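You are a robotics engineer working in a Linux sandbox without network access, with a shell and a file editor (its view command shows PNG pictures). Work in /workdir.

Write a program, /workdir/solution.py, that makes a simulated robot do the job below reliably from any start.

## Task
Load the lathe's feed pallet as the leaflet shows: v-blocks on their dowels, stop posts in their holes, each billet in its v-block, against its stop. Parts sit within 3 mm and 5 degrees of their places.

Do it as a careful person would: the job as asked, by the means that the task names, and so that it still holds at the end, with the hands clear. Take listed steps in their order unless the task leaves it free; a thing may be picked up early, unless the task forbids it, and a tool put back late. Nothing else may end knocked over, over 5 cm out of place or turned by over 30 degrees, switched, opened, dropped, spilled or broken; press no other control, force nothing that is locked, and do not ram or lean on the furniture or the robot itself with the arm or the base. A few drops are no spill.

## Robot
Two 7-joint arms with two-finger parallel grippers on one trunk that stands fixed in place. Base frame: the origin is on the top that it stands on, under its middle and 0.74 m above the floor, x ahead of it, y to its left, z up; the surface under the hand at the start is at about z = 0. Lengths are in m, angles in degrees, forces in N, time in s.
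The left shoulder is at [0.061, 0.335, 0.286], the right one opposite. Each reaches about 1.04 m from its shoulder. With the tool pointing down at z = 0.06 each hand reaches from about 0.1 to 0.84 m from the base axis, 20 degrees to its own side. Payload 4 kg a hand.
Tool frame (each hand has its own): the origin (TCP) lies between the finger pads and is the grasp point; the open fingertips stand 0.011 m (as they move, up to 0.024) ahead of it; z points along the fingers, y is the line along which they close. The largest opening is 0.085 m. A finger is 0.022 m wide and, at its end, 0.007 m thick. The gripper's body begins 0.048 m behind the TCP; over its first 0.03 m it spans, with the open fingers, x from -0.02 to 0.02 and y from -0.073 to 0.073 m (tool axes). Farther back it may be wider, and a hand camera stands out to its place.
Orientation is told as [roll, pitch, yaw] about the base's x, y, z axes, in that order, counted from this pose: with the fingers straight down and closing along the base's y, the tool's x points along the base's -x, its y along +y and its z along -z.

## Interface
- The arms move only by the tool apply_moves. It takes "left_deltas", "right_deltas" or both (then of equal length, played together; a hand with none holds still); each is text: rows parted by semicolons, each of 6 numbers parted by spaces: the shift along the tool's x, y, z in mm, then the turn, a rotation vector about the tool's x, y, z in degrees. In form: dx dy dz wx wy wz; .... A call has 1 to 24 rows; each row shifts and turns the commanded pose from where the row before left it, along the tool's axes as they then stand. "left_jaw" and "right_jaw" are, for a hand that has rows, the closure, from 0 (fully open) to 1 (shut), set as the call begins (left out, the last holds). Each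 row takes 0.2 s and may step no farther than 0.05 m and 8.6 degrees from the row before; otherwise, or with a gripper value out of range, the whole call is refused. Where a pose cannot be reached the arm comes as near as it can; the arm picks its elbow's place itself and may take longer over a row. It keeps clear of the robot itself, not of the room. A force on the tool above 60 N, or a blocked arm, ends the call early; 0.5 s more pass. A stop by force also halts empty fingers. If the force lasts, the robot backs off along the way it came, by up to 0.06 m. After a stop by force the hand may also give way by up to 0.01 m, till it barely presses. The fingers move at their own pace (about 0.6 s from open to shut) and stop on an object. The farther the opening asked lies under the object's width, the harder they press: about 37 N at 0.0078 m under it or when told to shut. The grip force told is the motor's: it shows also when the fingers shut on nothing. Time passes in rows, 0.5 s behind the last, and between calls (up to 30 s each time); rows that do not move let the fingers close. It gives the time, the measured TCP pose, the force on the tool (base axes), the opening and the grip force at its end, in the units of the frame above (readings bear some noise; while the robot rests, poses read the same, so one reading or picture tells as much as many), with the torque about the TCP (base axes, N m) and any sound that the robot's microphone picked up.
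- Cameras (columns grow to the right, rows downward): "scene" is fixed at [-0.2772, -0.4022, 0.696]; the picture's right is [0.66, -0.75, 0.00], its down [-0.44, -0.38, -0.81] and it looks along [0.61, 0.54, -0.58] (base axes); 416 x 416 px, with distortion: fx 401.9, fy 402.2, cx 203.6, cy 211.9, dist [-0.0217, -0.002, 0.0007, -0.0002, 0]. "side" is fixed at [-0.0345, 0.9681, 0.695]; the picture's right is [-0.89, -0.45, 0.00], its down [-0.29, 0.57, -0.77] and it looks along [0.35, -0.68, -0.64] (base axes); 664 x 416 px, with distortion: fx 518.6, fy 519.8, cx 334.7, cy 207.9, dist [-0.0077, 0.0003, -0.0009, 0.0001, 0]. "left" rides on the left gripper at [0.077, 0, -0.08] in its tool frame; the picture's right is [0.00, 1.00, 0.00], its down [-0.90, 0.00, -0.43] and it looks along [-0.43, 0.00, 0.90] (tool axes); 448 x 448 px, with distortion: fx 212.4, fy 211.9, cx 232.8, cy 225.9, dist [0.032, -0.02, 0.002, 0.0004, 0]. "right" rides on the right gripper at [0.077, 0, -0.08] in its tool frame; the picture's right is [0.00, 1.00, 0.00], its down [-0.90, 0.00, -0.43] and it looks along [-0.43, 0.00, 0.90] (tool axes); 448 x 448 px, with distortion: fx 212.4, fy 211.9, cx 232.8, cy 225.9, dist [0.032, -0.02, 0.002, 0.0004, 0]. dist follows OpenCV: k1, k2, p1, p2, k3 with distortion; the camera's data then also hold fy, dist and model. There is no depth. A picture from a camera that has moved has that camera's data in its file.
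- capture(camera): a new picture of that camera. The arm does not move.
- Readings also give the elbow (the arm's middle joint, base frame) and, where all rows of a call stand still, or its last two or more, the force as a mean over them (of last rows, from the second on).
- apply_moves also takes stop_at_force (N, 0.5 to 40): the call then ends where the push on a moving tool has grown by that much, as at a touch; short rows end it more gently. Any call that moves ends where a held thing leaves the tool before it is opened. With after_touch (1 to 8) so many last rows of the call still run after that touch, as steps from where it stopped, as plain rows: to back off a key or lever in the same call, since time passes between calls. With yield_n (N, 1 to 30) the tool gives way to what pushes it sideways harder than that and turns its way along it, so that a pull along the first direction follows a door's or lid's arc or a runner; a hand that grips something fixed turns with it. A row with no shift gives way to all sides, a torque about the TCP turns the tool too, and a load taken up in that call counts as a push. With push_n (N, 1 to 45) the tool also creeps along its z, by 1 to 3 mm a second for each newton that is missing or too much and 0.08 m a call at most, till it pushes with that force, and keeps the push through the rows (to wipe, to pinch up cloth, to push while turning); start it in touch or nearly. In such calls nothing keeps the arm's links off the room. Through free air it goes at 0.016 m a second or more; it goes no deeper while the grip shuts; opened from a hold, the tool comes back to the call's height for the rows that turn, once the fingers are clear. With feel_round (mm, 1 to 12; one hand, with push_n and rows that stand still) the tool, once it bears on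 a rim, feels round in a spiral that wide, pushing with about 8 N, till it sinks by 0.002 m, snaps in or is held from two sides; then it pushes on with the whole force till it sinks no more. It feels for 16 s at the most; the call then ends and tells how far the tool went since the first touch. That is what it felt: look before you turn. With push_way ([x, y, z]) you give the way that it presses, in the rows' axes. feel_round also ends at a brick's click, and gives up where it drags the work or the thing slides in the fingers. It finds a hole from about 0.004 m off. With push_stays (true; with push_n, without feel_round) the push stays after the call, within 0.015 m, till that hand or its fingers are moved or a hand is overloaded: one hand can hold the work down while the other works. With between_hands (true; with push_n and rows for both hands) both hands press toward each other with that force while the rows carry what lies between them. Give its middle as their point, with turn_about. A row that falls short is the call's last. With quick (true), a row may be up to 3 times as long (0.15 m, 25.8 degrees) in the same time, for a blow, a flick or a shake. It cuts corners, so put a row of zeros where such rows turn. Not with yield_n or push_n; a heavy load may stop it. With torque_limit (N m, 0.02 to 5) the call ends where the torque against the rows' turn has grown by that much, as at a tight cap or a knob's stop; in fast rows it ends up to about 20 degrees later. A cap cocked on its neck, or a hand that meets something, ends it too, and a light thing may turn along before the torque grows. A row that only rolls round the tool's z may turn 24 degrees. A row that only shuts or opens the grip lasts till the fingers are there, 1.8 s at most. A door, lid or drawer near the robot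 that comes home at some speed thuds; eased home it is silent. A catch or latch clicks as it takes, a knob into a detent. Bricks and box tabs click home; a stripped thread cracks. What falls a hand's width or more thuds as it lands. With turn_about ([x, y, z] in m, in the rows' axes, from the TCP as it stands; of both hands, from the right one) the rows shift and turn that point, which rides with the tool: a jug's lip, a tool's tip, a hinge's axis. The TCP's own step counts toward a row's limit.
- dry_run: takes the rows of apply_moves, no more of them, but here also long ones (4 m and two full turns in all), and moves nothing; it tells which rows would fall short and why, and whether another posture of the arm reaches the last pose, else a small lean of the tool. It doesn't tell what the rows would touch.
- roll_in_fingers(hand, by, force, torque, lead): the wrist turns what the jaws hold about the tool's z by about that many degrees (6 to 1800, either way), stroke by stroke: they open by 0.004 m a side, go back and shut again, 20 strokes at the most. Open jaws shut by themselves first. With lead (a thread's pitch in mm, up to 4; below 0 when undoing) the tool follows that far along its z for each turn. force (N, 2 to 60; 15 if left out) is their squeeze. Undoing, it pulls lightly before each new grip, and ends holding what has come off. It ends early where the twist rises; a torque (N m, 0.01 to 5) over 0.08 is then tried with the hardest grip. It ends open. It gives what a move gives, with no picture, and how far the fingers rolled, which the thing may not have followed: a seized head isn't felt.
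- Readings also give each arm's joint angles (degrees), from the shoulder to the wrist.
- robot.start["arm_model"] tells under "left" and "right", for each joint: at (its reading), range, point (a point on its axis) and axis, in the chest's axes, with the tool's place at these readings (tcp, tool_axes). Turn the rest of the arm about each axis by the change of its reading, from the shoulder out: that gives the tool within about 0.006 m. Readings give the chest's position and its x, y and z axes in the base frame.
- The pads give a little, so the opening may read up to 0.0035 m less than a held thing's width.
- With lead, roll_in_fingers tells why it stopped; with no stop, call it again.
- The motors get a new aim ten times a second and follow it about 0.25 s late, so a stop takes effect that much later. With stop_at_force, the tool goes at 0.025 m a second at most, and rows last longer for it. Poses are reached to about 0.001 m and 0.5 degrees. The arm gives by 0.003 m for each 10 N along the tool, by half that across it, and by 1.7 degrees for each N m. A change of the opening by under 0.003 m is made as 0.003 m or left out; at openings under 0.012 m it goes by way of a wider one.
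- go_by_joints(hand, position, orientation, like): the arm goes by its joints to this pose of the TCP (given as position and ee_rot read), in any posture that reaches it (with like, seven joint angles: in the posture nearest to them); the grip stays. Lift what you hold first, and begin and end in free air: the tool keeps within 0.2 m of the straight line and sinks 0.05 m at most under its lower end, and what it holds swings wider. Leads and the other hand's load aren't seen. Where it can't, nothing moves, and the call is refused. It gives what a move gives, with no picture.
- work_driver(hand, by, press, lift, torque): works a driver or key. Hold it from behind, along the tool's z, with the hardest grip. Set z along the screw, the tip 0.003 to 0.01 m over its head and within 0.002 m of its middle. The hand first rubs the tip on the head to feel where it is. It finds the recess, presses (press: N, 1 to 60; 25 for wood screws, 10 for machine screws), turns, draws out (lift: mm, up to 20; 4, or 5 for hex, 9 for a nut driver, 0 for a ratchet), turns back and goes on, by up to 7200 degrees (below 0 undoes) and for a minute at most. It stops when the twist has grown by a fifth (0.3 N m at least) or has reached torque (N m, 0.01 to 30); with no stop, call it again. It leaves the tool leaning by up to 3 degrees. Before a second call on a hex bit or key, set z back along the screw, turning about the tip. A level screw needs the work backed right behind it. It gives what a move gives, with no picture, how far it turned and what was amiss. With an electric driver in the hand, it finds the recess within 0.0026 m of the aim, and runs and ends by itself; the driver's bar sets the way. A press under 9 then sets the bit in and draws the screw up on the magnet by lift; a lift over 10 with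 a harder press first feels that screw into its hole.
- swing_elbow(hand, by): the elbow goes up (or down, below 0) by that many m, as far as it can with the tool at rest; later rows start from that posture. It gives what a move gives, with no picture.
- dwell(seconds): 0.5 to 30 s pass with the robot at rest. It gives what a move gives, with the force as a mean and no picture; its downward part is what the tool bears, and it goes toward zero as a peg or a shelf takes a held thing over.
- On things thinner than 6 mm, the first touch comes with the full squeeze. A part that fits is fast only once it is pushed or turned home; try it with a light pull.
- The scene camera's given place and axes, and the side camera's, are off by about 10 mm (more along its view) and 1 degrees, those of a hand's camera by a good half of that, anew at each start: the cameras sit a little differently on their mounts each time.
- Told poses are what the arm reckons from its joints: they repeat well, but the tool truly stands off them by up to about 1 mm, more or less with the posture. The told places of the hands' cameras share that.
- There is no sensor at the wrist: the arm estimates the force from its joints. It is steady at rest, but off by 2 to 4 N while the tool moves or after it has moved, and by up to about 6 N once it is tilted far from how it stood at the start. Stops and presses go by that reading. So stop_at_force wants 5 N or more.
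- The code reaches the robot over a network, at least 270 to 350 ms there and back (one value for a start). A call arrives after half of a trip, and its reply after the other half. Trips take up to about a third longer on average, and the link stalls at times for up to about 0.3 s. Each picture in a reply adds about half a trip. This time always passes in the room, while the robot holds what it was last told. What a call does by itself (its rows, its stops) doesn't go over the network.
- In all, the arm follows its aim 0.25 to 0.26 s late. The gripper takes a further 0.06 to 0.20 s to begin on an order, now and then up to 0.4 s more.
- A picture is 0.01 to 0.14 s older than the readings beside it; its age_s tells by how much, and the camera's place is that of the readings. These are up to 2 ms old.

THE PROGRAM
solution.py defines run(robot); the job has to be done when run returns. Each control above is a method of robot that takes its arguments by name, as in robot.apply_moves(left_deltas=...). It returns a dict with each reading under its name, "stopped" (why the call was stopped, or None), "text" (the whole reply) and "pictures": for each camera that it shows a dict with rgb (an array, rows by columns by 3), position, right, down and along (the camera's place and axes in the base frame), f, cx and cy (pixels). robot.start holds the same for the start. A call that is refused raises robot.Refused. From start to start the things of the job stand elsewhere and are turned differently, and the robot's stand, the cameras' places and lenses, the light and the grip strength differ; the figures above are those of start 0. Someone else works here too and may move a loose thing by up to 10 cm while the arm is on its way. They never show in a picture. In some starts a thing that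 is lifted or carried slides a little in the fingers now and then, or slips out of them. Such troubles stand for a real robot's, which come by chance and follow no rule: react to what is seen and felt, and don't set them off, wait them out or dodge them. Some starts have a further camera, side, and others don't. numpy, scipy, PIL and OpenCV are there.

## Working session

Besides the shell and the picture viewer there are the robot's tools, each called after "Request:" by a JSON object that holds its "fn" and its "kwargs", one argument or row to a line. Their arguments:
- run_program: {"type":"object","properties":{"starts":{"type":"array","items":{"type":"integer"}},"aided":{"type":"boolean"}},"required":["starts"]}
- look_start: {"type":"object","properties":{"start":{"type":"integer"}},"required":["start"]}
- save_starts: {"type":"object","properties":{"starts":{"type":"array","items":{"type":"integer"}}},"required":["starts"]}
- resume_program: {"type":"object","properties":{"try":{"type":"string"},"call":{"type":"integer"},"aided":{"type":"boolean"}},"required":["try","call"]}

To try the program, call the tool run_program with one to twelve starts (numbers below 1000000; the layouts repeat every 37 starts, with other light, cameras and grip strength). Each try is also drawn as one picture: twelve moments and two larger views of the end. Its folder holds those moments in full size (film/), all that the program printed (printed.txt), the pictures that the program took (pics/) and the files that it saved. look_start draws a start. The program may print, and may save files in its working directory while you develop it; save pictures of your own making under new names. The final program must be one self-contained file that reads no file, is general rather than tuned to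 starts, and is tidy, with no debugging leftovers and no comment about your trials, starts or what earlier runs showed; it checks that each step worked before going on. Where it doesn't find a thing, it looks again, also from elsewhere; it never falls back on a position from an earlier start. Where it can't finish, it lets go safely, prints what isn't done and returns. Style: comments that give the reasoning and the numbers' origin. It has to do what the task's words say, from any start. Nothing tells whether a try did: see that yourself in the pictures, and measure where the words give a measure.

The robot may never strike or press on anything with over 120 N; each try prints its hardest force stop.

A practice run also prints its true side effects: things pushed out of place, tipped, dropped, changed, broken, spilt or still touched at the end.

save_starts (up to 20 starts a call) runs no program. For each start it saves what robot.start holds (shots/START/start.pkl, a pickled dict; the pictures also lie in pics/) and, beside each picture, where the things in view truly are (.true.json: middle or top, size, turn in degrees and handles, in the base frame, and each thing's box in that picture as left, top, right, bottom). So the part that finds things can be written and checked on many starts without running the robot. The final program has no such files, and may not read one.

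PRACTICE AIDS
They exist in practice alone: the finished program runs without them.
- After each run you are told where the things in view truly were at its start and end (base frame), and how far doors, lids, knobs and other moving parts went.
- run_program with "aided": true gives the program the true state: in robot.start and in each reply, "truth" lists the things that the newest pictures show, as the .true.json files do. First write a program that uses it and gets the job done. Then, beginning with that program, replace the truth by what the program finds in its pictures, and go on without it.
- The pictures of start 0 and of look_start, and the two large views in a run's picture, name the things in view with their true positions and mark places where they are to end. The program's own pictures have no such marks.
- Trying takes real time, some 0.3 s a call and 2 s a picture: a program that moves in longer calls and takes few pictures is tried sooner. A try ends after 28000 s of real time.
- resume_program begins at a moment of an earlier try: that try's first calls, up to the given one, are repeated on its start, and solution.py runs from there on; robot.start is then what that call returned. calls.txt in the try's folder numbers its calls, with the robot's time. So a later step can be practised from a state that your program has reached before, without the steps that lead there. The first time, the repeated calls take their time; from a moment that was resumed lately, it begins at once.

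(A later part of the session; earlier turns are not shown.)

```bash
cd /workdir && cat dev/parts/b_geom.py dev/parts/c_shapes.py dev/parts/e_arm.py
```

```text
# ------------------------------------------------------------------ geometry

X, Y, Z = np.eye(3)
inv = np.linalg.inv
norm = np.linalg.norm


def unit(v):
    return np.asarray(v, float) / np.maximum(norm(v, axis=-1, keepdims=True), 1e-12)


def wrap(angle):
    return (angle + 180) % 360 - 180


def heading(v):
    return np.degrees(np.arctan2(v[1], v[0]))


def angle_about(a, b, axis):
    return np.degrees(np.arctan2(np.cross(a, b) @ axis, a @ b))


def shift(*offset):
    T = np.eye(4)
    T[:3, 3] = np.ravel(offset)
    return T


def turn(vector):
    """Pose that turns by a rotation vector in degrees."""
    T = np.eye(4)
    T[:3, :3] = cv2.Rodrigues(np.radians(np.asarray(vector, float)))[0]
    return T


def twist(T):
    """Shift and rotation vector of a pose, as six numbers."""
    return np.r_[T[:3, 3], Rotation.from_matrix(T[:3, :3]).as_rotvec(degrees=True)]


def untwist(six):
    T = turn(six[3:])
    T[:3, 3] = six[:3]
    return T


def carry(T, points):
    return points @ T[:3, :3].T + T[:3, 3]


def apart(A, B):
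    """Distance and angle between two poses."""
    six = twist(inv(A) @ B)
    return norm(six[:3]), norm(six[3:])


def box(xs, ys, zs):
    return np.array(list(itertools.product(xs, ys, zs)), float)


def circle(radius, z, x=0.0, y=0.0, count=24):
    a = np.linspace(0, 2 * np.pi, count, endpoint=False)
    return np.c_[x + radius * np.cos(a), y + radius * np.sin(a), np.full(count, z)]


def drum(radius, low, high, x=0.0, y=0.0):
    return np.vstack([circle(radius, z, x, y, 16) for z in (low, high)])


class Shape:
    """A rigid thing: convex solids for hiding and clearance, edges for fitting."""

    def __init__(self, *solids):
        self.solids = solids
        self.planes = [np.unique(ConvexHull(s).equations.round(6), axis=0) for s in solids]
        self.corners = np.vstack(solids)
        self.low, self.high = self.corners.min(0), self.corners.max(0)
        self.middle = (self.low + self.high) / 2
        self.radius = norm(self.corners - self.middle, axis=1).max()
        self.edges = np.empty((0, 9))   # point, direction, way to the brighter side (or 0)
        self.barrel = None              # radius, bottom and top of a round side along z

    def add_line(self, *corners, step=0.003, bright=0):
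        """Straight edges, without their rounded ends; bright is 1 where the side of their middle is brighter."""
        for a, b in zip(np.array(corners[:-1]), np.array(corners[1:])):
            count = max(1, round(norm(b - a) / step) - 1)
            inward = bright * unit(np.mean(corners, axis=0) - (a + b) / 2)
            for k in np.arange(1, count + 1) / (count + 1):
                self.edges = np.vstack([self.edges, np.r_[a + k * (b - a), unit(b - a), inward]])

    def add_circle(self, radius, z, x=0.0, y=0.0, bright=0, count=16):
        """A level round edge; bright is 1 where its outside is brighter, -1 its inside."""
        out = circle(1, 0, count=count)
        rows = np.c_[circle(radius, z, x, y, count), np.cross(Z, out), bright * out]
        self.edges = np.vstack([self.edges, rows])

    def outline(self, eye):
        """The edges, with the two lines along which a round side turns away from eye."""
        if self.barrel is None:
            return self.edges
        radius, low, high = self.barrel
        spread = np.degrees(np.arccos(radius / max(norm(eye[:2]), 1.01 * radius)))
        heights = np.linspace(low, high, int((high - low) / 0.003) + 2)[1:-1]
        rows = np.zeros((2, len(heights), 9))
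        for row, a in zip(rows, np.radians(heading(eye) + np.array([-spread, spread]))):
            row[:, :2], row[:, 2], row[:, 5] = (radius * np.cos(a), radius * np.sin(a)), heights, 1
        return np.vstack([self.edges, *rows])

    def distance(self, points):
        """How far points lie outside (never overestimated); below 0 inside."""
        return np.min([(points @ p[:, :3].T + p[:, 3]).max(1) for p in self.planes], axis=0)

    def hides(self, eye, points, grow):
        """Which points the shape, grown by a margin, hides from eye."""
        hidden = np.zeros(len(points), bool)
        for p in self.planes:
            outside = p[:, :3] @ eye + p[:, 3] - grow
            rate = (points - eye) @ p[:, :3].T + 1e-12
            crossing = -outside / rate
            enter = np.where(rate < 0, crossing, 0).max(1)
            leave = np.where(rate > 0, crossing, 1).min(1)
            hidden |= enter < np.minimum(leave, 1)
        return hidden

    @cached_property
    def skins(self):
        """Points on each solid's surface, about a fifth of its size apart."""
        weights = np.array([w for w in itertools.product(range(6), repeat=3) if sum(w) == 5]) / 5
        skins = []
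        for solid in self.solids:
            points = np.vstack([solid, *weights @ solid[ConvexHull(solid).simplices]])
            cell = np.clip(np.ptp(solid, axis=0) / 4, 0.002, 0.012)
            skins.append(points[np.unique(np.round(points / cell), axis=0, return_index=True)[1]])
        return skins

    @cached_property
    def skin(self):
        points = np.vstack(self.skins)
        return points[self.distance(points) > -1e-4]

    @cached_property
    def probes(self):
        """Some fifty points spread evenly over the surface."""
        return self.skin[np.unique(np.round(self.skin / self.radius * 4), axis=0, return_index=True)[1]]


def clearance(points, obstacles, enough=0.05):
    """The least distance from points to obstacles, given as (shape, pose); at most enough."""
    middle = (points.min(0) + points.max(0)) / 2
    radius = norm(points.max(0) - middle)
    for shape, T in obstacles:
        if norm(carry(T, shape.middle) - middle) < radius + shape.radius + enough:
            local = (points - T[:3, 3]) @ T[:3, :3]
            local = local[((local > shape.low - abs(enough)) & (local < shape.high + abs(enough))).all(1)]
            if len(local):
                enough = min(enough, shape.distance(local).min())
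    return enough


# ---------------------------------------------------------------- the things
# Sizes were measured on close pictures of the parts and by touching the bench.

PLATE_TOP = 0.019
DOWEL_TOP = 0.030
PITCH = 0.076                    # between the pallet's stations, along its x
BLOCK_Y = -0.0025                # a v-block's middle on the pallet; its dowels are LUG either side
LUG = 0.028
NEAR_HOLE, FAR_HOLE = 0.0455, 0.0655
GROOVE = 0.014                   # height of the foot of the 90 degree groove in a v-block
POST_RADIUS, POST_LENGTH, SPIGOT = 0.008, 0.065, 0.012
RACK_TOP, RACK_HOLES = 0.017, 0.044 * np.arange(-2, 3)
SQUARE = [(-1, -1), (1, -1), (1, 1), (-1, 1), (-1, -1)]

# The leaflet's plan, stations 1 to 5: v-block and its height; billet, its length and diameter.
PLAN = [("blue", 0.033, "aluminium", 0.120, 0.045),
        ("green", 0.026, "copper", 0.080, 0.028),
        ("red", 0.031, "nylon", 0.120, 0.040),
        ("yellow", 0.028, "steel", 0.080, 0.032),
        ("white", 0.025, "brass", 0.120, 0.025)]


def pallet_shape():
    """Origin on the bench under the middle; x from station 1 to 5, y toward the holes."""
    length, width = 0.1958, 0.0827
    stations = PITCH * np.arange(-2, 3)
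    dowels = list(itertools.product(stations, (BLOCK_Y - LUG, BLOCK_Y + LUG)))
    shape = Shape(box((-length, length), (-width, width), (0, PLATE_TOP)),
                  *(drum(0.0033, PLATE_TOP, DOWEL_TOP, x, y) for x, y in dowels))
    for z in (0.0017, PLATE_TOP - 0.0003):
        shape.add_line(*((x * length, y * width, z) for x, y in SQUARE), step=0.012)
    for x, y in itertools.product(stations, (NEAR_HOLE, FAR_HOLE)):     # the white rings
        shape.add_circle(0.0082, PLATE_TOP, x, y, bright=-1)
        shape.add_circle(0.0058, PLATE_TOP, x, y, bright=1)
    return shape


def block_shape(height):
    """Origin under the middle; the groove and the two lugs lie along y."""
    side, end, lug_side, lug_end, lug_top = 0.024, 0.020, 0.015, 0.037, 0.006
    mouth = height - GROOVE
    halves = [np.array([(s * x, y, z) for y in (-end, end) for x, z in
                        ((0, 0), (side, 0), (side, height), (mouth, height), (0, GROOVE))]) for s in (-1, 1)]
    shape = Shape(*halves, box((-lug_side, lug_side), (-lug_end, lug_end), (0, lug_top)))
    for s, t in itertools.product((-1, 1), repeat=2):
        def line(*corners):
            shape.add_line(*((s * x, t * y, z) for x, y, z in corners))
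        line((0, end, GROOVE), (mouth, end, height), (side, end, height), (side, end, 0), (lug_side, end, 0))
        for x, z in ((side, 0), (side, height), (mouth, height)):
            line((x, 0, z), (x, end, z))
        for z in (0, lug_top):
            line((lug_side, end, z), (lug_side, lug_end - 0.002, z))
            line((lug_side - 0.002, lug_end, z), (0, lug_end, z))
    for y in (-LUG, LUG):
        shape.add_circle(0.0045, lug_top, 0, y, bright=1)
    return shape


def billet_shape(length, diameter):
    """Origin in the middle, axis along z."""
    shape = Shape(drum(diameter / 2, -length / 2, length / 2))
    shape.barrel = (diameter / 2, -length / 2, length / 2)
    for z in (-length / 2, length / 2):
        shape.add_circle(diameter / 2 - 0.0005, z, count=32)
    return shape


def post_shape():
    """Origin at the shoulder that the post stands on, axis along z, spigot below, top chamfered."""
    top = POST_LENGTH - SPIGOT
    face, rim = (0.0069, top), (POST_RADIUS - 0.0001, top - 0.0014)
    shape = Shape(np.vstack([drum(POST_RADIUS, 0, rim[1]), circle(*face, count=16)]), drum(0.005, -SPIGOT, 0))
    shape.barrel = (POST_RADIUS, 0, rim[1])
    for radius, z in (face, rim, (POST_RADIUS - 0.0002, 0.0006), (0.0047, 0.0006 - SPIGOT)):
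        shape.add_circle(radius, z, count=32)
    return shape


def rack_shape(*solids):
    """The posts' wooden rack, along y, with any further solids."""
    length, width = 0.107, 0.015
    shape = Shape(box((-width, width), (-length, length), (0, RACK_TOP)), *solids)
    for z in (0, RACK_TOP):
        shape.add_line(*((x * width, y * length, z) for x, y in SQUARE), step=0.006)
    return shape


def full_rack_shape():
    """The rack with its five posts, which tell it from other wooden things."""
    top = RACK_TOP + POST_LENGTH - SPIGOT
    shape = rack_shape(*(drum(POST_RADIUS - 0.001, RACK_TOP, top, 0, y) for y in RACK_HOLES))
    for y in RACK_HOLES:
        shape.add_circle(POST_RADIUS - 0.0005, top, 0, y)
    shape.middle[2] = 0.012     # the height at which its colour is looked for
    return shape


def leaflet_shape():
    """An A3 sheet on a stand, leaning back along x by 30 degrees; origin at the middle of its lower edge."""
    sheet = [((x + 1) / 2 * 0.149, y * 0.212, 0.004 + (x + 1) / 2 * 0.258) for x, y in SQUARE]
    shape = Shape(np.vstack([sheet, box((0, 0.19), (-0.212, 0.212), (0,))]))
    shape.add_line(*sheet, step=0.012, bright=1)
    return shape


def fingertip(gap):
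    """How far the fingertips stand ahead of the TCP: they swing on 57 mm links."""
    return np.sqrt(0.05715 ** 2 - (gap / 2 - 0.0049) ** 2) - 0.0326


@lru_cache(maxsize=None)
def hand_shape(gap_mm):
    """The gripper, its camera and the wrist, in the tool frame."""
    pad, tip = gap_mm / 2000, fingertip(gap_mm / 1000)
    finger = [(pad, tip), (pad + 0.007, tip), (pad + 0.012, tip - 0.009),
              (pad + 0.015, tip - 0.038), (pad, tip - 0.038)]
    knuckle = [(pad + 0.002, tip - 0.038), (pad + 0.015, tip - 0.038), (pad + 0.031, tip - 0.047),
               (pad + 0.031, tip - 0.056), (pad + 0.002, tip - 0.056)]
    links = [(pad + 0.001, tip - 0.052), (pad + 0.031, tip - 0.052), (0.068, -0.070),
             (0.068, -0.093), (0.006, -0.080)]
    solids = [np.array([(x, s * y, z) for x in (-half, half) for y, z in profile])
              for s in (-1, 1) for profile, half in ((finger, 0.011), (knuckle, 0.014), (links, 0.020))]
    palm = np.vstack([box((-0.02, 0.02), (-0.02, 0.02), (-0.062,)), drum(0.039, -0.145, -0.085)])
    return Shape(*solids, palm,
                 box((-0.060, -0.035), (-0.022, 0.022), (-0.118, -0.075)),     # box opposite the camera
                 box((0.030, 0.078), (-0.047, 0.047), (-0.175, -0.135)),       # the wrist's own sensor head
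                 drum(0.040, -0.340, -0.145),
                 box((0.035, 0.102), (-0.022, 0.022), (-0.112, -0.072)))       # camera on its bracket


@lru_cache(maxsize=None)
def finger_shape(gap_mm):
    """The part of the hand that its own camera sees."""
    return Shape(*hand_shape(gap_mm).solids[:6])


# ------------------------------------------------------------------ the arms
# The lengths are those of robot.start["arm_model"].

SHOULDER = {"left": np.array([0.06, 0.33, 0.2857]), "right": np.array([0.06, -0.33, 0.2857])}
MIRROR = {"left": 1, "right": -1}
OTHER = {"left": "right", "right": "left"}
UPPER_ARM, FOREARM, HAND = 0.4208, 0.3143, 0.3095
OPEN = 0.0853                           # the gap at a closure of 0; it falls in proportion
DOWN = np.diag([-1.0, 1, -1, 1])        # the tool's axes at roll, pitch and yaw 0
ROD = Shape(drum(0.06, -0.03, 0.35))    # about one link of an arm


class Trouble(Exception):
    """A step did not work as planned; the job goes on from what the pictures show."""


def posture(side, T):
    """Joint angles, elbow and wrist for a tool pose, with the elbow straight up."""
    shoulder, fingers, s = SHOULDER[side], T[:3, 2], MIRROR[side]
    wrist = T[:3, 3] - HAND * fingers
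    reach, out = norm(wrist - shoulder), unit(wrist - shoulder)
    hinge = unit(np.cross(Z, out))
    cosine = np.clip((UPPER_ARM ** 2 + reach ** 2 - FOREARM ** 2) / (2 * UPPER_ARM * reach), -1, 1)
    upper = cosine * out + np.sqrt(1 - cosine ** 2) * np.cross(out, hinge)
    elbow = shoulder + UPPER_ARM * upper
    fore = unit(wrist - elbow)
    bend = unit(np.cross(fore, fingers))
    angles = [-s * heading(out), angle_about(Z, upper, hinge), 0, angle_about(upper, fore, hinge),
              s * angle_about(hinge, bend, fore), angle_about(fore, fingers, bend),
              s * angle_about(-bend, T[:3, 1], fingers)]
    return np.array(angles), elbow, wrist


def strain(side, T):
    """0 for an easy pose, 1 at the edge of the joints' ranges, more where it is out of reach.

    The edges lie a little inside the ranges, and away from a straight elbow or
    wrist, where the arm could not move the tool in every direction.
    """
    q = posture(side, T)[0]
    return max(0, (abs(q[0]) - 140) / 25, (q[3] - 128) / 14, (45 - q[3]) / 27, (abs(q[4]) - 90) / 60,
               (q[5] - 100) / 13, (30 - q[5]) / 16, (abs(q[6]) - 135) / 33)


def to_polar(side, T):
    """A pose as: the wrist's radius and bearing from the shoulder, the TCP's height, the
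    tool's lean (a level rotation vector) and its spin, both seen along that bearing.

    Paths that are straight in these numbers stay within reach and never wind
    the last joint through its stop, which lies at a spin of 0 and 360.
    """
    angles, _, wrist = posture(side, T)
    out = wrist - SHOULDER[side]
    seen = turn(-heading(out) * Z) @ T
    lean = unit(np.cross(-Z, seen[:3, 2])) * np.degrees(np.arccos(np.clip(-seen[2, 2], -1, 1)))
    about = 180 - MIRROR[side] * angles[6]
    spin = about + wrap(heading((turn(-lean) @ seen @ DOWN)[:, 0]) - about)
    return np.array([norm(out[:2]), heading(out), T[2, 3], lean[0], lean[1], spin])


def from_polar(side, polar):
    radius, bearing, height, lean_x, lean_y, spin = polar
    swing = turn(bearing * Z)
    T = swing @ turn([lean_x, lean_y, 0]) @ turn(spin * Z) @ DOWN
    T[:3, 3] = SHOULDER[side] + radius * swing[:3, 0] + HAND * T[:3, 2]
    T[2, 3] = height
    return T


def pointing(side, point, height, spin):
    """A pose at a height that points the tool at a point of the bench, with the wrist within easy reach."""
    out = (point - SHOULDER[side])[:2]
    radius = np.clip(norm(out), 0.32, 0.60)
    lean = np.degrees(np.arctan2(norm(out) - radius, height + HAND))
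    return from_polar(side, (radius, heading(out), height, 0, -lean, spin))


def polar_path(side, stops, step):
    """Poses through the polar stops, at most step and 7 degrees apart (a row may have 8.6)."""
    poses = [from_polar(side, stops[0])]
    for a, b in zip(stops, stops[1:]):
        for count in itertools.count(1):
            leg = [from_polar(side, a + (b - a) * k / count) for k in range(count + 1)]
            gaps = np.array([apart(p, q) for p, q in zip(leg, leg[1:])])
            if (gaps <= (step, 7)).all():
                break
        poses += leg[1:] if gaps.max() > 1e-6 else []
    return poses[1:]


def link_points(side, T):
    """Points along the middle of the upper arm and the forearm.

    The arm picks its elbow's place itself: between straight up and swung
    outward, the farther the higher the last joint reads, by 40 degrees at most.
    """
    angles, elbow, wrist = posture(side, T)
    shoulder = SHOULDER[side]
    swing = -MIRROR[side] * np.clip(12 + 0.2 * angles[6], 0, 40) * unit(wrist - shoulder)
    elbows = (elbow, shoulder + carry(turn(swing), elbow - shoulder))
    return np.vstack([np.r_[np.linspace(shoulder, e, 8)[4:], np.linspace(e, wrist, 7)[1:]] for e in elbows])


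def arm_body(side, T):
    """An arm at a tool pose, as obstacles for the other one."""
    _, elbow, wrist = posture(side, T)
    ways = [unit(end - elbow) for end in (SHOULDER[side], wrist)]
    return [(hand_shape(85), T)] + [(ROD, shift(elbow) @ turn(180 * unit(way + Z))) for way in ways]


class Arm:
    """One arm, its gripper and its camera."""

    def __init__(self, robot, side):
        self.robot, self.side = robot, side
        self.camera = Camera()
        self.load = None                # the thing in the fingers
        self.grip = None                # its pose in the tool frame
        self.width = None               # and its width between the pads
        self.note(robot.start)
        self.aim = self.pose            # rows count from the commanded pose, so it is kept track of

    def note(self, reply):
        def reading(name):
            return np.array(reply[f"{self.side}_{name}"], float)
        self.pose = shift(reading("position"))
        self.pose[:3, :3] = Rotation.from_euler("xyz", reading("ee_rot"), degrees=True).as_matrix()
        self.pose = self.pose @ DOWN
        self.gap = float(reading("finger_gap"))
        self.force = reading("ft_force")
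        self.stopped = reply.get("stopped")

    def follow(self, poses, gap=None, **options):
        """Go through poses, one row each.  Returns False where the call was stopped."""
        if gap is not None:
            options[f"{self.side}_jaw"] = float(np.clip(1 - gap / OPEN, 0, 1))
        for first in range(0, len(poses), 24):
            part = poses[first:first + 24]
            rows = [twist(inv(a) @ b) * [1000, 1000, 1000, 1, 1, 1] for a, b in zip([self.aim, *part], part)]
            options[f"{self.side}_deltas"] = ";".join(" ".join(f"{v:.3f}" for v in row) for row in rows)
            self.note(self.robot.apply_moves(**options))
            if self.stopped:
                self.aim = self.pose
                return False
            self.aim = part[-1]
        return True

    def line(self, goal, step=0.02, gap=None, **options):
        """Go straight to goal, and come to rest there."""
        way = twist(inv(self.aim) @ goal)
        count = int(max(norm(way[:3]) / step, norm(way[3:]) / 6)) + 1
        poses = [self.aim @ untwist(way * k / count) for k in range(1, count + 1)]
        return self.follow(poses + [goal], gap, **options)

    def reach(self, goal, within=0.003):
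        """Go straight to goal through free air, making up for the joints' friction and the load's weight."""
        for _ in range(4):
            distance, angle = apart(self.pose, goal)
            if distance < within and angle < 900 * within:      # 0.4 degrees are as good as 0.45 mm
                return
            self.aim = self.pose
            if not self.line(goal, 0.012):
                raise Trouble(f"the {self.side} hand was {self.stopped}")
        if apart(self.pose, goal)[0] > 0.004:
            raise Trouble(f"the {self.side} hand fell short")

    def fingers(self, gap):
        """Open or close; the still rows cover the gripper's delay and travel."""
        self.follow([self.aim] * 4, gap)

    def settle(self, height):
        """Press gently on down to a height, giving way sideways, so that a taper can lead the load in."""
        self.aim = self.pose
        self.line(shift(0, 0, height - self.pose[2, 3]) @ self.pose, 0.0015, yield_n=2, stop_at_force=10)
        self.aim = self.pose

    def feel_in(self):
        """Feel round for a hole while pressing straight down."""
        self.follow([self.aim] * 2, push_n=8, feel_round=6, push_way=(-self.pose[2, :3]).tolist())
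        self.aim = self.pose

    def holding(self):
        return self.gap > self.width - 0.005 and "left the" not in (self.stopped or "")

    def swing(self, goal):
        """Go by the joints, into the posture that posture() describes."""
        orientation = Rotation.from_matrix((goal @ DOWN)[:3, :3]).as_euler("xyz", degrees=True)
        self.note(self.robot.go_by_joints(hand=self.side, position=goal[:3, 3].tolist(),
                                          orientation=orientation.tolist(),
                                          like=posture(self.side, goal)[0].tolist()))
        self.aim = self.pose

    def look(self):
        return View(self.robot.capture(camera=self.side)["pictures"][self.side], self.gap, self.camera)
```

```bash
cd /workdir && cat dev/parts/f_parts.py dev/parts/h_scene.py; cat dev/x.py dev/t_shove.py dev/rec.py dev/stub.py
```

```text
# ------------------------------------------------------- the parts and places

class Thing:
    """Something that is looked for: its shape, its colour and where it is."""

    def __init__(self, name, colour, shape, rests):
        self.name, self.colour, self.shape = name, colour, shape
        self.rests = rests      # how it may lie on the bench, the usual way first; see search()
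        self.pose = None        # in the base frame; None while it is not known


class Part(Thing):
    """A thing that goes onto the pallet."""

    step = 0            # of the leaflet
    depth = 0.010       # how far past the centre of a hold the fingertips go
    lead = 0.0          # how far over its seat it first meets the pallet
    doubt = ()          # how far off a found pose may be, along and about the base's axes
    holds = ()          # (centre, closing direction, width, cost)
    spins = ()          # turns that leave it looking the same
    faint = 0.5         # the least support with which it shows where it is expected

    def __init__(self, name, colour, shape, rests, station, y, z):
        super().__init__(name, colour, shape, rests)
        self.station = station
        self.place = shift(PITCH * (station - 2), y, PLATE_TOP + z)     # on the pallet
        self.held = self.done = self.fallen = False
        self.last_seen = None       # a point near which to look when the pose is lost
        self.last_rest = None       # the pose that it was taken from, or lost from
        self.tries = 0
        self.failures = []          # (side, tool pose) of grips that did not work

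    def lying(self, vector):
        """Turned by a rotation vector and set on the bench."""
        return shift(0, 0, -carry(turn(vector), self.shape.corners)[:, 2].min()) @ turn(vector)

    def normal(self, pose):
        """The same pose, told in the way that the holds expect."""
        return pose

    def offset(self, seat):
        """How far it is from a seat: distance and angle."""
        angle = min(apart(self.pose, seat @ spin)[1] for spin in self.spins)
        return norm(carry(self.pose, self.shape.middle) - carry(seat, self.shape.middle)), angle


class Block(Part):
    step, lead, doubt = 1, DOWEL_TOP - PLATE_TOP, (0.004, 0.004, 0.001, 0, 0, 12)
    spins = (np.eye(4), turn(180 * Z))
    # By its sides; by the ends of its body, in the middle or at one cheek; by its lugs.
    holds = ((GROOVE * Z, X, 0.048, 0), (0.018 * Z, Y, 0.040, 2), ((0.016, 0, 0.023), Y, 0.040, 5),
             ((-0.016, 0, 0.023), Y, 0.040, 5), (0.005 * Z, Y, 0.074, 8))

    def __init__(self, station, colour, height):
        super().__init__(f"{colour} v-block", colour, block_shape(height), [], station, BLOCK_Y, 0)
        half, whole = range(0, 180, 60), range(0, 360, 60)
        self.rests = [(np.eye(4), half), (self.lying(90 * Y), whole),
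                      (self.lying(180 * Y), half), (self.lying(126 * X), whole)]


class Round(Part):
    """A part that is round about its z."""

    def normal(self, pose):
        return pose @ turn(heading(-pose[2, :2]) * Z) if abs(pose[2, 2]) < 0.8 else pose     # x points down

    def offset(self, seat):
        angle = min(np.degrees(np.arccos(min(1, self.pose[:3, 2] @ (seat @ spin)[:3, 2]))) for spin in self.spins)
        return super().offset(seat)[0], angle


class Post(Round):
    step, lead, doubt = 2, SPIGOT, (0.003, 0.003, 0.001, 1, 1, 0)
    faint = 0.38        # it mirrors the rack and the bench
    spins = [turn(a * Z) for a in range(0, 360, 30)]
    holds = [(height * Z, turn(a * Z)[:3, 0], 2 * POST_RADIUS, cost)
             for a in range(0, 180, 30) for height, cost in ((0.039, 0), (0.028, 1))]

    def __init__(self, station, hole):
        super().__init__(f"stop post {station + 1}", "steel", post_shape(), [], station, hole, 0)
        self.rests = [(self.lying(90 * Y), (0, 180))]


class Billet(Round):
    lead, doubt = 0.008, (0.004, 0.004, 0.004, 6, 6, 4)
    spins = [turn(flip * X) @ turn(roll * Z) for flip in (0, 180) for roll in (0, 18, -18)]

    def __init__(self, station, metal, length, diameter, hole, block_height):
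        axis = GROOVE + diameter / np.sqrt(2)       # its height in the 90 degree groove
        super().__init__(f"{metal} billet", metal, billet_shape(length, diameter), [],
                         station, hole - POST_RADIUS - length / 2, axis)
        self.place = self.place @ turn(90 * Z) @ turn(90 * Y)
        self.length, self.diameter = length, diameter
        self.step = 3 if hole == FAR_HOLE else 4
        self.depth = min(self.depth, axis - block_height - 0.001)       # the fingertips must clear the block
        self.rests = [(shift(0.005 * Z) @ self.lying(90 * Y), (0,))]    # on the bench, or 10 mm up on its rack
        # Metal billets weigh 0.5 kg and tip in the pads unless held near the middle; nylon weighs a third of that.
        offsets = (0, 0.012, -0.012) + ((0.03, -0.03, 0.048, -0.048) if metal == "nylon" else ())
        self.holds = [(along * Z, turn(roll * Z)[:3, 1], diameter, np.sqrt(abs(along) / 0.002) + abs(roll) / 10)
                      for along in offsets for roll in (0, 18, -18)]


def make_parts():
    parts = []
    for station, (colour, height, metal, length, diameter) in enumerate(PLAN):
        hole = FAR_HOLE if length > 0.1 else NEAR_HOLE
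        parts += [Block(station, colour, height), Post(station, hole),
                  Billet(station, metal, length, diameter, hole, height)]
    return sorted(parts, key=lambda part: part.step)


RACK, LEAFLET = rack_shape(), leaflet_shape()

# The robot's own columns and the foot of its camera pole, as the hand cameras show them.
ROBOT = [(Shape(drum(0.05, 0, 0.34)), shift(0.06, y, 0)) for y in (-0.33, 0.33)]
ROBOT.append((Shape(drum(0.055, 0, 0.16)), np.eye(4)))

# The post rack is screwed to the bench, so the bench is told from it, with x toward the wall.
BENCH_TOP = (shift(-0.12, 0, 0), 0.40, 0.59)
WALL = Shape(box((0.32, 0.5), (-2, 2), (0, 1.5)))
BILLET_RACK = Shape(box((-0.24, 0.07), (-0.34, -0.28), (0, 0.008)))


# ----------------------------------------------------------------- the scene

SURE = 0.5      # seen from near by, true fits have a support of 0.55 to 0.9, false ones under 0.4
ANY_WAY = (0.004, 0.004, 0.005, 8, 8, 10)       # the doubt about a part that has fallen


def fitting_doubt(part, views):
    """A single view cannot tell the height: a shiny part's highlights look like its edges from farther off."""
    doubt = ANY_WAY if part.fallen else part.doubt
    return doubt if len(views) > 1 else np.minimum(doubt, (1, 1, 0.001, 3, 3, 90))


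class Scene:
    """Where everything is, as far as the pictures have shown it."""

    def __init__(self):
        self.pallet = Thing("pallet", "pallet", pallet_shape(), [(np.eye(4), (0, 180))])
        self.rack = Thing("post rack", "wood", full_rack_shape(), [(np.eye(4), (0,))])
        self.parts = make_parts()
        self.bench = None                               # its top, as an area
        self.fixtures = list(ROBOT)
        self.backdrop = []                              # fixtures that hide no part

    def sights(self, *without):
        """What may hide a thing, or be mistaken for it."""
        return self.fixtures + [(thing.shape, thing.pose) for thing in (self.pallet, *self.parts)
                                if thing.pose is not None and thing not in without]

    def obstacles(self, *without):
        return self.backdrop + self.sights(*without)

    def parking(self, side):
        """Where an idle hand waits: out on its own side, as far as the wall allows."""
        for bearing in (60, 30, 0, -15):
            T = from_polar(side, (0.34, MIRROR[side] * bearing, 0.40, 0, 0, 180))
            if clearance(np.vstack([hand_points(T, OPEN), link_points(side, T)]), self.backdrop, 0.1) > 0.075:
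                break
        return T

    def barriers(self, side, *without):
        """All that an arm has to keep clear of."""
        return self.obstacles(*without) + arm_body(OTHER[side], self.parking(OTHER[side]))

    def seat(self, part):
        return self.pallet.pose @ part.place

    def set_pallet(self, pose):
        for part in self.parts:
            if part.done:
                part.pose = pose @ inv(self.pallet.pose) @ part.pose
        self.pallet.pose = pose

    def find_fixtures(self, views):
        """Pallet and rack, roughly: until the cameras are calibrated, each is fitted to one view."""
        area = (shift(0.35, 0, 0), 0.65, 0.75)          # all that is within reach
        for thing in (self.pallet, self.rack):
            if thing.pose is None:
                doubt = (0.006, 0.006, 0.008, 0.5, 0.5, 2)
                pose = search(thing, views, area, self.sights(), thing.rests, doubt, 1)[1]
                if pose is None:
                    return False
                thing.pose = shift(*pose[:2, 3], 0) @ turn(heading(pose[:3, 0]) * Z)
            area = (thing.pose, 0.5, 0.5)               # farther off stand the racks of other benches
        if carry(inv(self.rack.pose), self.pallet.pose[:3, 3])[0] > 0:      # the pallet lies before the rack
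            self.rack.pose = self.rack.pose @ turn(180 * Z)
        self.furnish([self.rack.pose @ shift(0.065, y, 0) for y in (-0.11, 0.12)])
        return True

    def furnish(self, leaflets):
        frame = self.rack.pose
        self.bench = (frame @ BENCH_TOP[0], *BENCH_TOP[1:])
        self.fixtures = ROBOT + [(RACK, frame)] + [(LEAFLET, pose) for pose in leaflets]
        self.backdrop = [(WALL, frame), (BILLET_RACK, frame)]

    def refine_fixtures(self, views):
        """The rack with its posts, and the leaflet, which stands some 0.09 behind it."""
        near = best_views(views, self.rack.shape, self.rack.pose, (), 4)
        frame = self.rack.pose = fit_pose(near, self.rack.shape, self.rack.pose, (0.006, 0.006, 0, 0, 0, 2))[0]
        for post, y in zip([part for part in self.parts if isinstance(part, Post)], RACK_HOLES):
            post.pose = frame @ shift(0, y, RACK_TOP)
        near = best_views(views, LEAFLET, frame @ shift(0.09, 0.05, 0), (), 6, 0)
        pose, support = max((fit_pose(near, LEAFLET, frame @ shift(0.09, y, 0), (0.015, 0.02, 0, 0, 0, 2), axes=frame)
                             for y in np.arange(-0.15, 0.16, 0.05)), key=lambda fit: fit[1])
        self.furnish([pose] if support > SURE else [T for shape, T in self.fixtures if shape is LEAFLET])

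    def missing(self):
        """The parts whose place is not known, those with the most telling colours first."""
        return sorted((part for part in self.parts if part.pose is None and not part.held),
                      key=lambda part: list(COLOURS).index(part.colour))

    def possible(self, part, pose, slack=0.007):
        """Whether a part so placed keeps out of the bench and the pallet, within the error of far views."""
        middle = carry(pose, part.shape.middle)
        room = min(middle[2], clearance(middle[None], [(self.pallet.shape, self.pallet.pose)]))
        return room > min(part.shape.high - part.shape.low) / 2 - slack

    def lodged(self, part, pose):
        """Whether a fallen part could lie so: on something, and not in it."""
        points = carry(pose, part.shape.skin)
        return -0.005 < min(points[:, 2].min(), clearance(points, self.obstacles(part))) < 0.008

    def find_upright(self, post, views):
        """A post may drop back into a hole, and upright it is too slim to be found by its colour."""
        for start in (post.last_rest, self.seat(post)):
            near = best_views(views, post.shape, start, self.sights(post), 3, 0.6)
            if len(near) > 1:       # in a single view, a hole's ring can pass for the post's head
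                pose, support = fit_pose(near, post.shape, start, post.doubt, self.sights(post), search=False)
                if support > SURE:
                    post.pose, post.fallen = pose, abs(pose[2, 2]) < 0.9
                    return True
        return False

    def find(self, part, views, area):
        """Search an area for a part.  One that has fallen may lie any way up, and on other things."""
        if isinstance(part, Post) and self.find_upright(part, views):
            return True
        rests, others, possible = part.rests[:1], self.sights(part), self.possible
        if part.fallen:
            rests = [(raised(rest, level * PLATE_TOP), yaws) for level in range(3) for rest, yaws in part.rests]
            others, possible = self.sights(part, self.pallet), self.lodged
        pose = search(part, views, area, others, rests, fitting_doubt(part, views),
                      possible=lambda pose: possible(part, pose))[1]
        if pose is None:
            return False
        part.pose = part.normal(raised(pose, max(0, -carry(pose, part.shape.corners)[:, 2].min())))
        if part.fallen and len(views) > 1:
            self.measure(part, best_views(views, part.shape, pose, others, 3, 0))
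        return True

    def measure(self, part, views):
        """Measure a loose part.  If in doubt, also try it higher, lower, leaning and turned end for end."""
        best = self.refit(part, views, fitting_doubt(part, views))
        for _ in range(2 if part.fallen or best < 0.6 else 0):
            pivot, start = shift(carry(part.pose, part.shape.middle)), part.pose
            level = [axis for axis in start[:3, :3].T if abs(axis[2]) < 0.6]
            changes = [shift(0.012 * Z), shift(-0.012 * Z), turn(180 * Z), turn(180 * level[0])]
            for change in changes + [turn(tilt * axis) for axis in level for tilt in (-22, 22)]:
                pose, support = fit_pose(views, part.shape, pivot @ change @ inv(pivot) @ start, ANY_WAY,
                                         self.sights(part))
                if support > best + 0.03 and self.lodged(part, pose):
                    part.pose, best = part.normal(pose), support
            if part.pose is start:
                break

    def refit(self, part, views, doubt):
        """Measure a part again where it is thought to be.  Returns the support."""
        pose, support = fit_pose(views, part.shape, part.pose, doubt, self.sights(part))
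        if not self.possible(part, pose, 0.003):
            return 0
        if support > part.faint:
            part.pose = part.normal(pose)
        return support

    def lose(self, part):
        part.last_seen, part.last_rest = carry(part.pose, part.shape.middle), part.pose
        part.pose, part.done = None, False

    def tell_apart(self, billet, diameter):
        """In bright light aluminium and nylon look alike; the diameter that the fingers felt tells which it is."""
        for other in self.parts:
            if (isinstance(other, Billet) and not other.done and other.length == billet.length
                    and abs(other.diameter - diameter) < 0.001):
                billet.pose, other.pose = other.pose, billet.pose
                return True
        return False

    def check(self, part, view):
< truncated lines 291-302 >
...r part.pose is None or part.done or isinstance(part, Post):
                continue
            points = carry(part.pose, part.shape.probes)
            if norm(points.mean(0) - point) < 0.16 and view.sees(points, self.sights(part)).mean() > 0.85:
                if not self.check(part, view) and part.pose is None:
                    part.pose = part.last_rest      # it stays an obstacle till it is seen elsewhere

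    def check_pallet(self, view, held=()):
        """Measure the pallet again, and search for it if it has been moved.  Returns whether it was seen."""
        pallet = self.pallet
        pose, support = fit_pose([view], pallet.shape, pallet.pose, (0.003, 0.003, 0.001, 0, 0, 0.7),
                                 [*self.sights(pallet), *held])
        if support < SURE:
            pose = search(pallet, [view], (pallet.pose, 0.34, 0.24), [*self.fixtures, *held], pallet.rests,
                          (0.008, 0.008, 0.001, 0, 0, 2))[1]
        if pose is not None:
            self.set_pallet(pose)
        return pose is not None

    def stop_gap(self, billet, views, guess):
        """How far a billet in its groove is from its stop, and the support.  The groove fixes all else."""
        seat = self.seat(billet)
        pose, support = fit_pose(views, billet.shape, seat @ shift(-guess * Z), (0.0004, 0.0004, 0.003, 0.3, 0.3, 0),
                                 self.sights(billet, self.pallet), axes=seat)
        return -(inv(seat) @ pose)[2, 3], support

    def seated(self, part, views):
        """Whether a part is seen in its place.

        A block or post that is not on its dowels or in its hole stands over 10 mm
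        too high.  A billet may lie anywhere along its groove; 3 mm are allowed.
        """
        if self.refit(part, views, (0.002, 0.002, 0.002, 2, 2, 2)) < 0.45:
            return False
        distance, angle = part.offset(self.seat(part))
        near = distance < 0.006 and angle < 6
        return near and (not isinstance(part, Billet) or abs(self.stop_gap(part, views, 0)[0]) < 0.0018)

    def grid(self, step, margin):
        frame, *halves = self.bench
        xs, ys = (np.linspace(margin - half, half - margin, round(2 * (half - margin) / step) + 1) for half in halves)
        return carry(frame, box(xs, ys, (0,)))

    def spare_seats(self, part):
        """(cost, pose) on free patches of the bench, where a part can be set down and taken anew."""
        obstacles, points, spots = self.obstacles(part), self.grid(0.03, 0.10), {}
        tight = 60 * (0.12 - np.array([clearance(point[None] + 0.004 * Z, obstacles, 0.12) for point in points]))
        awkward = np.array([abs(norm((points - shoulder)[:, :2], axis=1) - 0.48) for shoulder in SHOULDER.values()])
        for costs in tight + 8 * awkward + 3 * awkward[::-1]:       # the two best patches for each arm
            for _ in range(2):
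                best = costs.argmin()
                spots[best] = costs[best]
                costs[norm(points - points[best], axis=1) < 0.1] = np.inf
        seats = []
        rests = [turn(twist(part.place)[3:])] + [rest for rest, _ in part.rests]
        for rest in {tuple(rest[2, :3].round(2)): rest for rest in rests}.values():
            upright = rest[2, :3] @ part.place[2, :3]       # 1 as on the pallet, 0 on its side
            rest = raised(rest, -carry(rest, part.shape.corners)[:, 2].min())
            seats += [(cost + 8 * (1 - upright), shift(points[k]) @ turn(yaw * Z) @ rest)
                      for k, cost in spots.items() for yaw in range(0, 360, 45) if upright > -0.1]
        return seats


__name__='x'
exec(open('/workdir/dev/t_shove.py').read())
for r in ('021_start79','021_start116','021_start153','021_start5'):
  R=Run(r); S,p=restore(snaps(R,'plan')[-1]); p.failures=[]
  for k in range(4):
    obs={s:S.barriers(s,p) for s in SHOULDER}
    if best_move(p,p.pose,S.spare_seats(p),obs,lambda *a:0).side: print('GRIP at',p.pose[:3,3]*1e3); break
    t0=time.time(); b=best_shove(p,obs,k)
    if not b.side: print('NONE'); break
    ob=S.barriers(b.side,p); print('%.1f %.0fs'%(b.cost,time.time()-t0),to_polar(b.side,b.tool),b.shove*1e3,np.array([round(clearance(hand_points(shift(k*b.shove)@b.tool,0),ob,.03)*1e3,1) for k in (0,.5,1)]),np.array([strain(b.side,shift(k*b.shove)@b.tool) for k in (0,1)]),carry(inv(p.pose)@b.tool,fingertip(0)*Z)*1e3,flush=True)
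    p.pose=shift(b.shove-.002*unit(b.shove))@p.pose
exec(open('/workdir/dev/rec.py').read())
def tryit(tag,S,p,shove=True):
    obs={s:S.barriers(s,p) for s in SHOULDER}; H=lambda s,T:0
    def pr(n,f):
        t0=time.time(); b=f(); print('  ',n,'%.1f'%b.cost,*((b.side,to_polar(b.side,b.tool),b.tool[:3,3]*1e3,b.shove) if b.side else ()),'%.0fs'%(time.time()-t0),flush=True); return b
    print(tag,p.name,carry(p.pose,p.shape.middle)*1e3)
    pr('direct',lambda:best_move(p,p.pose,[(0,S.seat(p))],obs,H))
    pr('aside',lambda:best_move(p,p.pose,S.spare_seats(p),obs,H))
    if shove: return pr('shove',lambda:best_shove(p,obs,1))
if __name__=='__main__':
    R=Run('012_start5'); S=scene_of(R); p=[p for p in S.parts if p.colour=='red'][0]
    p.pose=tpose([t for t in truth(5) if 'red' in t['name']][0])
    for q in S.parts:
        if q.colour in('blue','white','yellow','green'): q.pose=S.seat(q)
    tryit('B',S,p)
    R=Run('017_start21'); S,p=restore(snaps(R,'plan')[-1]); p=S.parts[11]; tryit('A',S,p)
    q=[q for q in S.parts if q.colour=='steel' and isinstance(q,Billet)][0]
    q.pose=q.normal(S.pallet.pose@shift(0,-.0827-.0162,.016)@turn(90*Y)); tryit('edge',S,q)
    q.pose=q.normal(S.pallet.pose@shift(0,.0827+.0162,.016)@turn(90*Y)); tryit('edge',S,q)
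    R=Run('018_start23'); S,p=restore([s for s in snaps(R,'plan') if s['call']==187][0]); tryit('C',S,p)
    p.pose=p.normal(S.rack.pose@shift(-.0232,0,.008)@turn(90*X)); tryit('rackside',S,p)
    p.pose=p.normal(S.rack.pose@shift(.0232,0,.008)@turn(90*X)); tryit('rackback',S,p)
exec(open('/workdir/dev/lib.py').read())
np.set_printoptions(suppress=True,precision=2,linewidth=160)
class Run:
    def __init__(s,run):
        s.d=glob.glob(f'/workdir/runs/{run}')[0]; s.C=pickle.load(open(s.d+'/calls.pkl','rb'))
        s.caps=[i+1 for i,c in enumerate(s.C) if c[0]=='capture']
        fs=sorted((f for f in glob.glob(s.d+'/pics/*.png') if '/000_' not in f),key=lambda f:int(f.split('/')[-1].split('_')[0]))
        s.file=dict(zip(s.caps,fs)); s.M={h:Camera() for h in('left','right')}
        st=pickle.load(open(s.d+'/state.pkl','rb')); s.M['right'].mount,s.M['left'].mount=st['mounts'][0],st['mounts'][-1]
        s.log=open(s.d+'/log.txt').read().split('\n')
        for h in s.M: s.M[h].bench=bench_tones([v for v in map(s.view,s.caps[:8]) if v.side==h])
    def picture(s,i):
        n,k,r=s.C[i-1]; side=k['camera']; p=dict(r['pictures'][side]); p['rgb']=cv2.imread(s.file[i])[...,::-1]
        gap=next((c[2][side+'_finger_gap'] for c in s.C[i-2::-1] if side+'_finger_gap' in c[2]),.085)
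        return p,gap,side,r.get('truth')
    def view(s,i):
        p,gap,side,t=s.picture(i); v=View(p,gap,s.M[side]); v.side=side; v.truth=t; v.i=i; v.gap=gap; return v
    def cap(s,i): return max(c for c in s.caps if c<=i)
    def show(s,idx,cols=4,sc=1): mont([s.file[s.cap(i)] for i in idx],cols,sc,labels=idx)
def near(v,name,pt=None):
    ts=[t for t in v.truth if name in t['name']]
    pt=carry(v.hand,np.array([0,0,.03])) if pt is None else pt
    return min(ts,key=lambda t:norm(np.array(t['centre'])-pt))
def cpose(t,shape):
    T=tpose(t); return shift(np.array(t['centre'])-carry(T,shape.middle))@T
def scene_of(R):
    """Scene as begin() would have it, from the recorded views."""
    f=R.d+'/scene.pkl'; S=Scene()
    if not glob.glob(f):
        n=int([l for l in R.log if ' mount ' in l][-1].split()[0])
        V=[R.view(i) for i in R.caps if i<=n]
        assert S.find_fixtures(V[:8])
        S.pallet.pose=max((fit_pose(V[8:],S.pallet.shape,S.pallet.pose@turn(a*Z),(.005,.005,.001,0,0,1)) for a in (0,180)),key=lambda r:r[1])[0]
        S.refine_fixtures(V)
        for p in S.missing(): S.find(p,V,S.bench)
        pickle.dump((S.pallet.pose,S.rack.pose,[T for s,T in S.fixtures if s is LEAFLET],[p.pose for p in S.parts]),open(f,'wb'))
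    S.pallet.pose,S.rack.pose,L,P=pickle.load(open(f,'rb')); S.furnish(L)
    for p,T in zip(S.parts,P): p.pose=T
    return S
class Fake:
    def __init__(s,R,i):
        s.start={}
        for c in R.C[:i]: s.start.update(c[2])
def arm_at(R,i,side):
    a=Arm(Fake(R,i),side); a.camera=R.M[side]; return a
def snaps(R,tag=None): return [s for s in pickle.load(open(R.d+'/state.pkl','rb'))['snaps'] if tag in (None,s['tag'])]
_S=[]
def restore(s):
    if not _S: _S.append(Scene())
    S=_S[0]; S.pallet.pose,S.rack.pose=s['pallet'],s['rack']; S.furnish(s['leaflets'])
    for p,q in zip(S.parts,s['parts']): p.pose,p.done,p.held,p.failures=q
    return S,S.parts[s['part']]


# ---- DEV OVERLAY
import pickle, traceback, sys, time as _time
class Rec:
    def __init__(s, r):
        s.r = r; s.start = r.start; s.Refused = r.Refused; s.calls = []; s.truth = r.start.get('truth'); s.time = 0; s.known = {}
    def __getattr__(s, n):
        def f(**k):
            rep = getattr(s.r, n)(**k)
            s.calls.append((n, k, {a: ({c: {x: y for x, y in p.items() if x != 'rgb'} for c, p in b.items()} if a == 'pictures' and b else b) for a, b in rep.items()}))
            if rep.get('truth'): s.truth = rep['truth']
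            s.time = rep.get('time', s.time)
            if rep.get('stopped') and 'as much as was asked' not in rep['stopped']: say('STOP', rep['stopped'][:300])
            snd = [l for l in (rep.get('text') or '').split('\n') if 'sound' in l.lower() or 'heard' in l.lower()]
            if snd: say('SOUND', snd[0][:150])
            return rep
        return f
def f3(v, k=1000): return '(' + ' '.join('%.1f' % (x * k) for x in v) + ')'
def say(*a): print('%d %.0fs' % (len(REC.calls), REC.time), *a, file=LOGF, flush=True)
def terr(th, pose):
    ts = [t for t in REC.truth or [] if th.name[:6] in t['name']]
    if pose is None or not ts: return ''
    c = carry(pose, th.shape.middle); t = min(ts, key=lambda t: norm(np.array(t['centre']) - c))
    return 'err' + f3(c - np.array(t['centre'])) + ' tilt %s' % t.get('tilt')
def hook(cls, name, after=None, before=None):
    old = getattr(cls, name)
    def new(self, *a, **k):
        st = before(self, *a, **k) if before else None
        r = old(self, *a, **k)
        if after: after(self, r, st, *a, **k)
        return r
    setattr(cls, name, new)
_fp = fit_pose; LAST = []
def fit_pose(*a, **k):
    r = _fp(*a, **k); LAST.append(r); del LAST[:-4]; return r
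_fm = fit_mount
def fit_mount(*a, **k):
    r = _fm(*a, **k); say('mount %.2f' % r[2], f3(twist(inv(CAMERA) @ r[0])[:3])); STATE['mounts'].append(r[0]); return r
_se = search
def search(th, *a, **k):
    r = _se(th, *a, **k); say('search', th.name, '%.2f' % r[0], 'None' if r[1] is None else f3(carry(r[1], th.shape.middle)) + ' up' + f3(r[1][2, :3], 1), terr(th, r[1])); return r
def moved(th, a, b): return 'moved' + f3(carry(b, th.shape.middle) - carry(a, th.shape.middle)) + '%.1fdeg' % apart(a, b)[1]
hook(Scene, 'refit', lambda s, r, st, p, *a: say('refit', p.name, '%.2f' % r, moved(p, st, LAST[-1][0]), terr(p, LAST[-1][0])), lambda s, p, *a: p.pose)
hook(Scene, 'check_pallet', lambda s, r, st, *a: say('pallet %.2f' % LAST[-1][1], moved(s.pallet, st, LAST[-1][0]), terr(s.pallet, s.pallet.pose)), lambda s, *a: s.pallet.pose)
hook(Job, 'measure_load', lambda s, r, st, arm, v: say('inhand', arm.load.name, '%.2f/%.2f' % (LAST[-2][1], LAST[-1][1]), moved(arm.load, st, arm.grip), terr(arm.load, v.hand @ arm.grip), 'gap %.1f' % (arm.gap * 1e3)), lambda s, arm, v: arm.grip)
hook(Job, 'plan', lambda s, r, st, p, *a: say('plan', p.name, '%.2f' % r[0], *((r[1], to_polar(r[1], r[2]).round(2).tolist(), r[3:]) if r[0] < np.inf else ())))
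hook(Scene, 'seated', lambda s, r, st, p, v: say('SEATED' if r else 'NOT SEATED', p.name, '%.1fmm %.1fdeg' % (p.offset(s.seat(p))[0] * 1e3, p.offset(s.seat(p))[1])))
hook(Scene, 'stop_gap', lambda s, r, st, p, v, g: say('stopgap', p.name, 'guess %.1f seen %.1f sup %.2f' % (g * 1e3, r[0] * 1e3, r[1]), terr(p, LAST[-1][0])))
hook(Scene, 'check', lambda s, r, st, p, v: r or say('GONE', p.name))
hook(Arm, 'feel_in', lambda s, r, st: say('FEEL', f3(s.pose[:3, 3] - st[:3, 3]), REC.calls[-1][2]['text'][:0], s.stopped), lambda s: s.pose)
def _true(s, r, st, arm, v):
    ts = [t for t in REC.truth or [] if arm.load.name[:6] in t['name']]
    if ts:
        c = carry(v.hand @ arm.grip0, arm.load.shape.middle); t = min(ts, key=lambda t: norm(t['centre'] - c)); d = t['centre'] - c
        if norm(d) > .002: say('TRUESLIDE', arm.load.name, 'world', f3(d), 'tool', f3(d @ v.hand[:3, :3]), 'tilt', t['tilt'], 'foot/top', t['foot_top_z'])
hook(Job, 'measure_load', _true)
hook(Job, 'take', lambda s, r, st, *a: setattr(s.working, 'grip0', s.working.grip.copy()))
hook(Arm, 'fingers', lambda s, r, st, g: g == 0 and say('shut gap %.1f' % (s.gap * 1e3), 'F', f3(s.force, 1), REC.calls[-1][2].get(s.side + '_grasp_force')))
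def _line(s, r, st, goal, *a, **k):
    if k.get('stop_at_force'): say('guarded', 'free' if r else 'touch', 'off', f3(s.pose[:3, 3] - goal[:3, 3]), '%.1fdeg' % apart(s.pose, goal)[1], 'F', f3(s.force, 1))
hook(Arm, 'line', _line)
hook(Job, 'inspect', None, lambda s: say('INSPECT'))
hook(Job, 'hunt', None, lambda s, p: say('HUNT', p.name))
hook(Job, 'shove', None, lambda s, p, w: say('SHOVE', p.name, f3(w)))
hook(Job, 'set_aside', None, lambda s, a: say('ASIDE', a.load.name))
_ti = Trouble.__init__
def _trouble(s, *a): Exception.__init__(s, *a); say('TROUBLE', *a)
Trouble.__init__ = _trouble
def snap(job, tag, part):
    S = job.scene
    STATE['snaps'].append(dict(call=len(REC.calls), tag=tag, part=S.parts.index(part), pallet=S.pallet.pose, rack=S.rack.pose, leaflets=[T for s, T in S.fixtures if s is LEAFLET],
        parts=[(p.pose, p.done, p.held, list(p.failures)) for p in S.parts], side=job.working.side, grip=job.working.grip, grip0=getattr(job.working, 'grip0', None), width=job.working.width))
_ji = Job.__init__
def _jinit(s, r): _ji(s, r); globals()['JOB'] = s
Job.__init__ = _jinit
hook(Job, 'measure_load', None, lambda s, arm, v: snap(s, 'inhand', arm.load))
hook(Job, 'plan', None, lambda s, p, *a: snap(s, 'plan', p))
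hook(Job, 'hunt', None, lambda s, p: snap(s, 'hunt', p))
hook(Scene, 'seated', None, lambda s, p, v: snap(JOB, 'seated', p))
hook(Scene, 'refit', None, lambda s, p, *a: snap(JOB, 'refit', p))
_run = run; STATE = {'mounts': [], 'snaps': []}
def run(robot):
    global REC, LOGF
    REC = Rec(robot); LOGF = open('log.txt', 'w'); t0 = _time.process_time()
    try: _run(REC)
    except Exception: traceback.print_exc(file=sys.stdout); traceback.print_exc(file=LOGF)
    say('cpu %.0f' % (_time.process_time() - t0))
    pickle.dump(REC.calls, open('calls.pkl', 'wb')); pickle.dump(STATE, open('state.pkl', 'wb'))
```

Request:
{"fn": "look_start", "kwargs": {
  "start": 5
}}

```text
time: 0.0
left_position: [0.4643, 0.2825, 0.2532]
left_ee_rot: [0.0, 0.0, 0.0]
left_ft_force: [0.0, 0.0, 0.0]
left_torque: [0.0, 0.0, 0.0]
left_finger_gap: 0.0851
left_grasp_force: 0.0
left_joint angles: [135.6, -51.8, 81.4, 98.9, 50.9, 91.2, 122.1]
left_elbow: [0.3013, 0.5509, 0.5509]
right_position: [0.4441, -0.1194, 0.3239]
right_ee_rot: [0.0, 0.0, -0.1]
right_ft_force: [0.0, 0.0, 0.0]
right_torque: [0.0, 0.0, 0.0]
right_finger_gap: 0.0851
right_grasp_force: 0.1
right_joint angles: [3.3, 21.8, -37.5, 81.1, 13.2, 81.5, 139.2]
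right_elbow: [0.213, -0.328, 0.6779]
chest position: [0.0, -0.0002, 0.2859]
chest axes: [[1.0, 0.0, 0.0], [0.0, 1.0, 0.0], [0.0, 0.0, 1.0]]
pictures: runs/022_start5/pics/000_scene.png, runs/022_start5/pics/000_right.png, runs/022_start5/pics/000_left.png, runs/022_start5/pics/000_side.png
```

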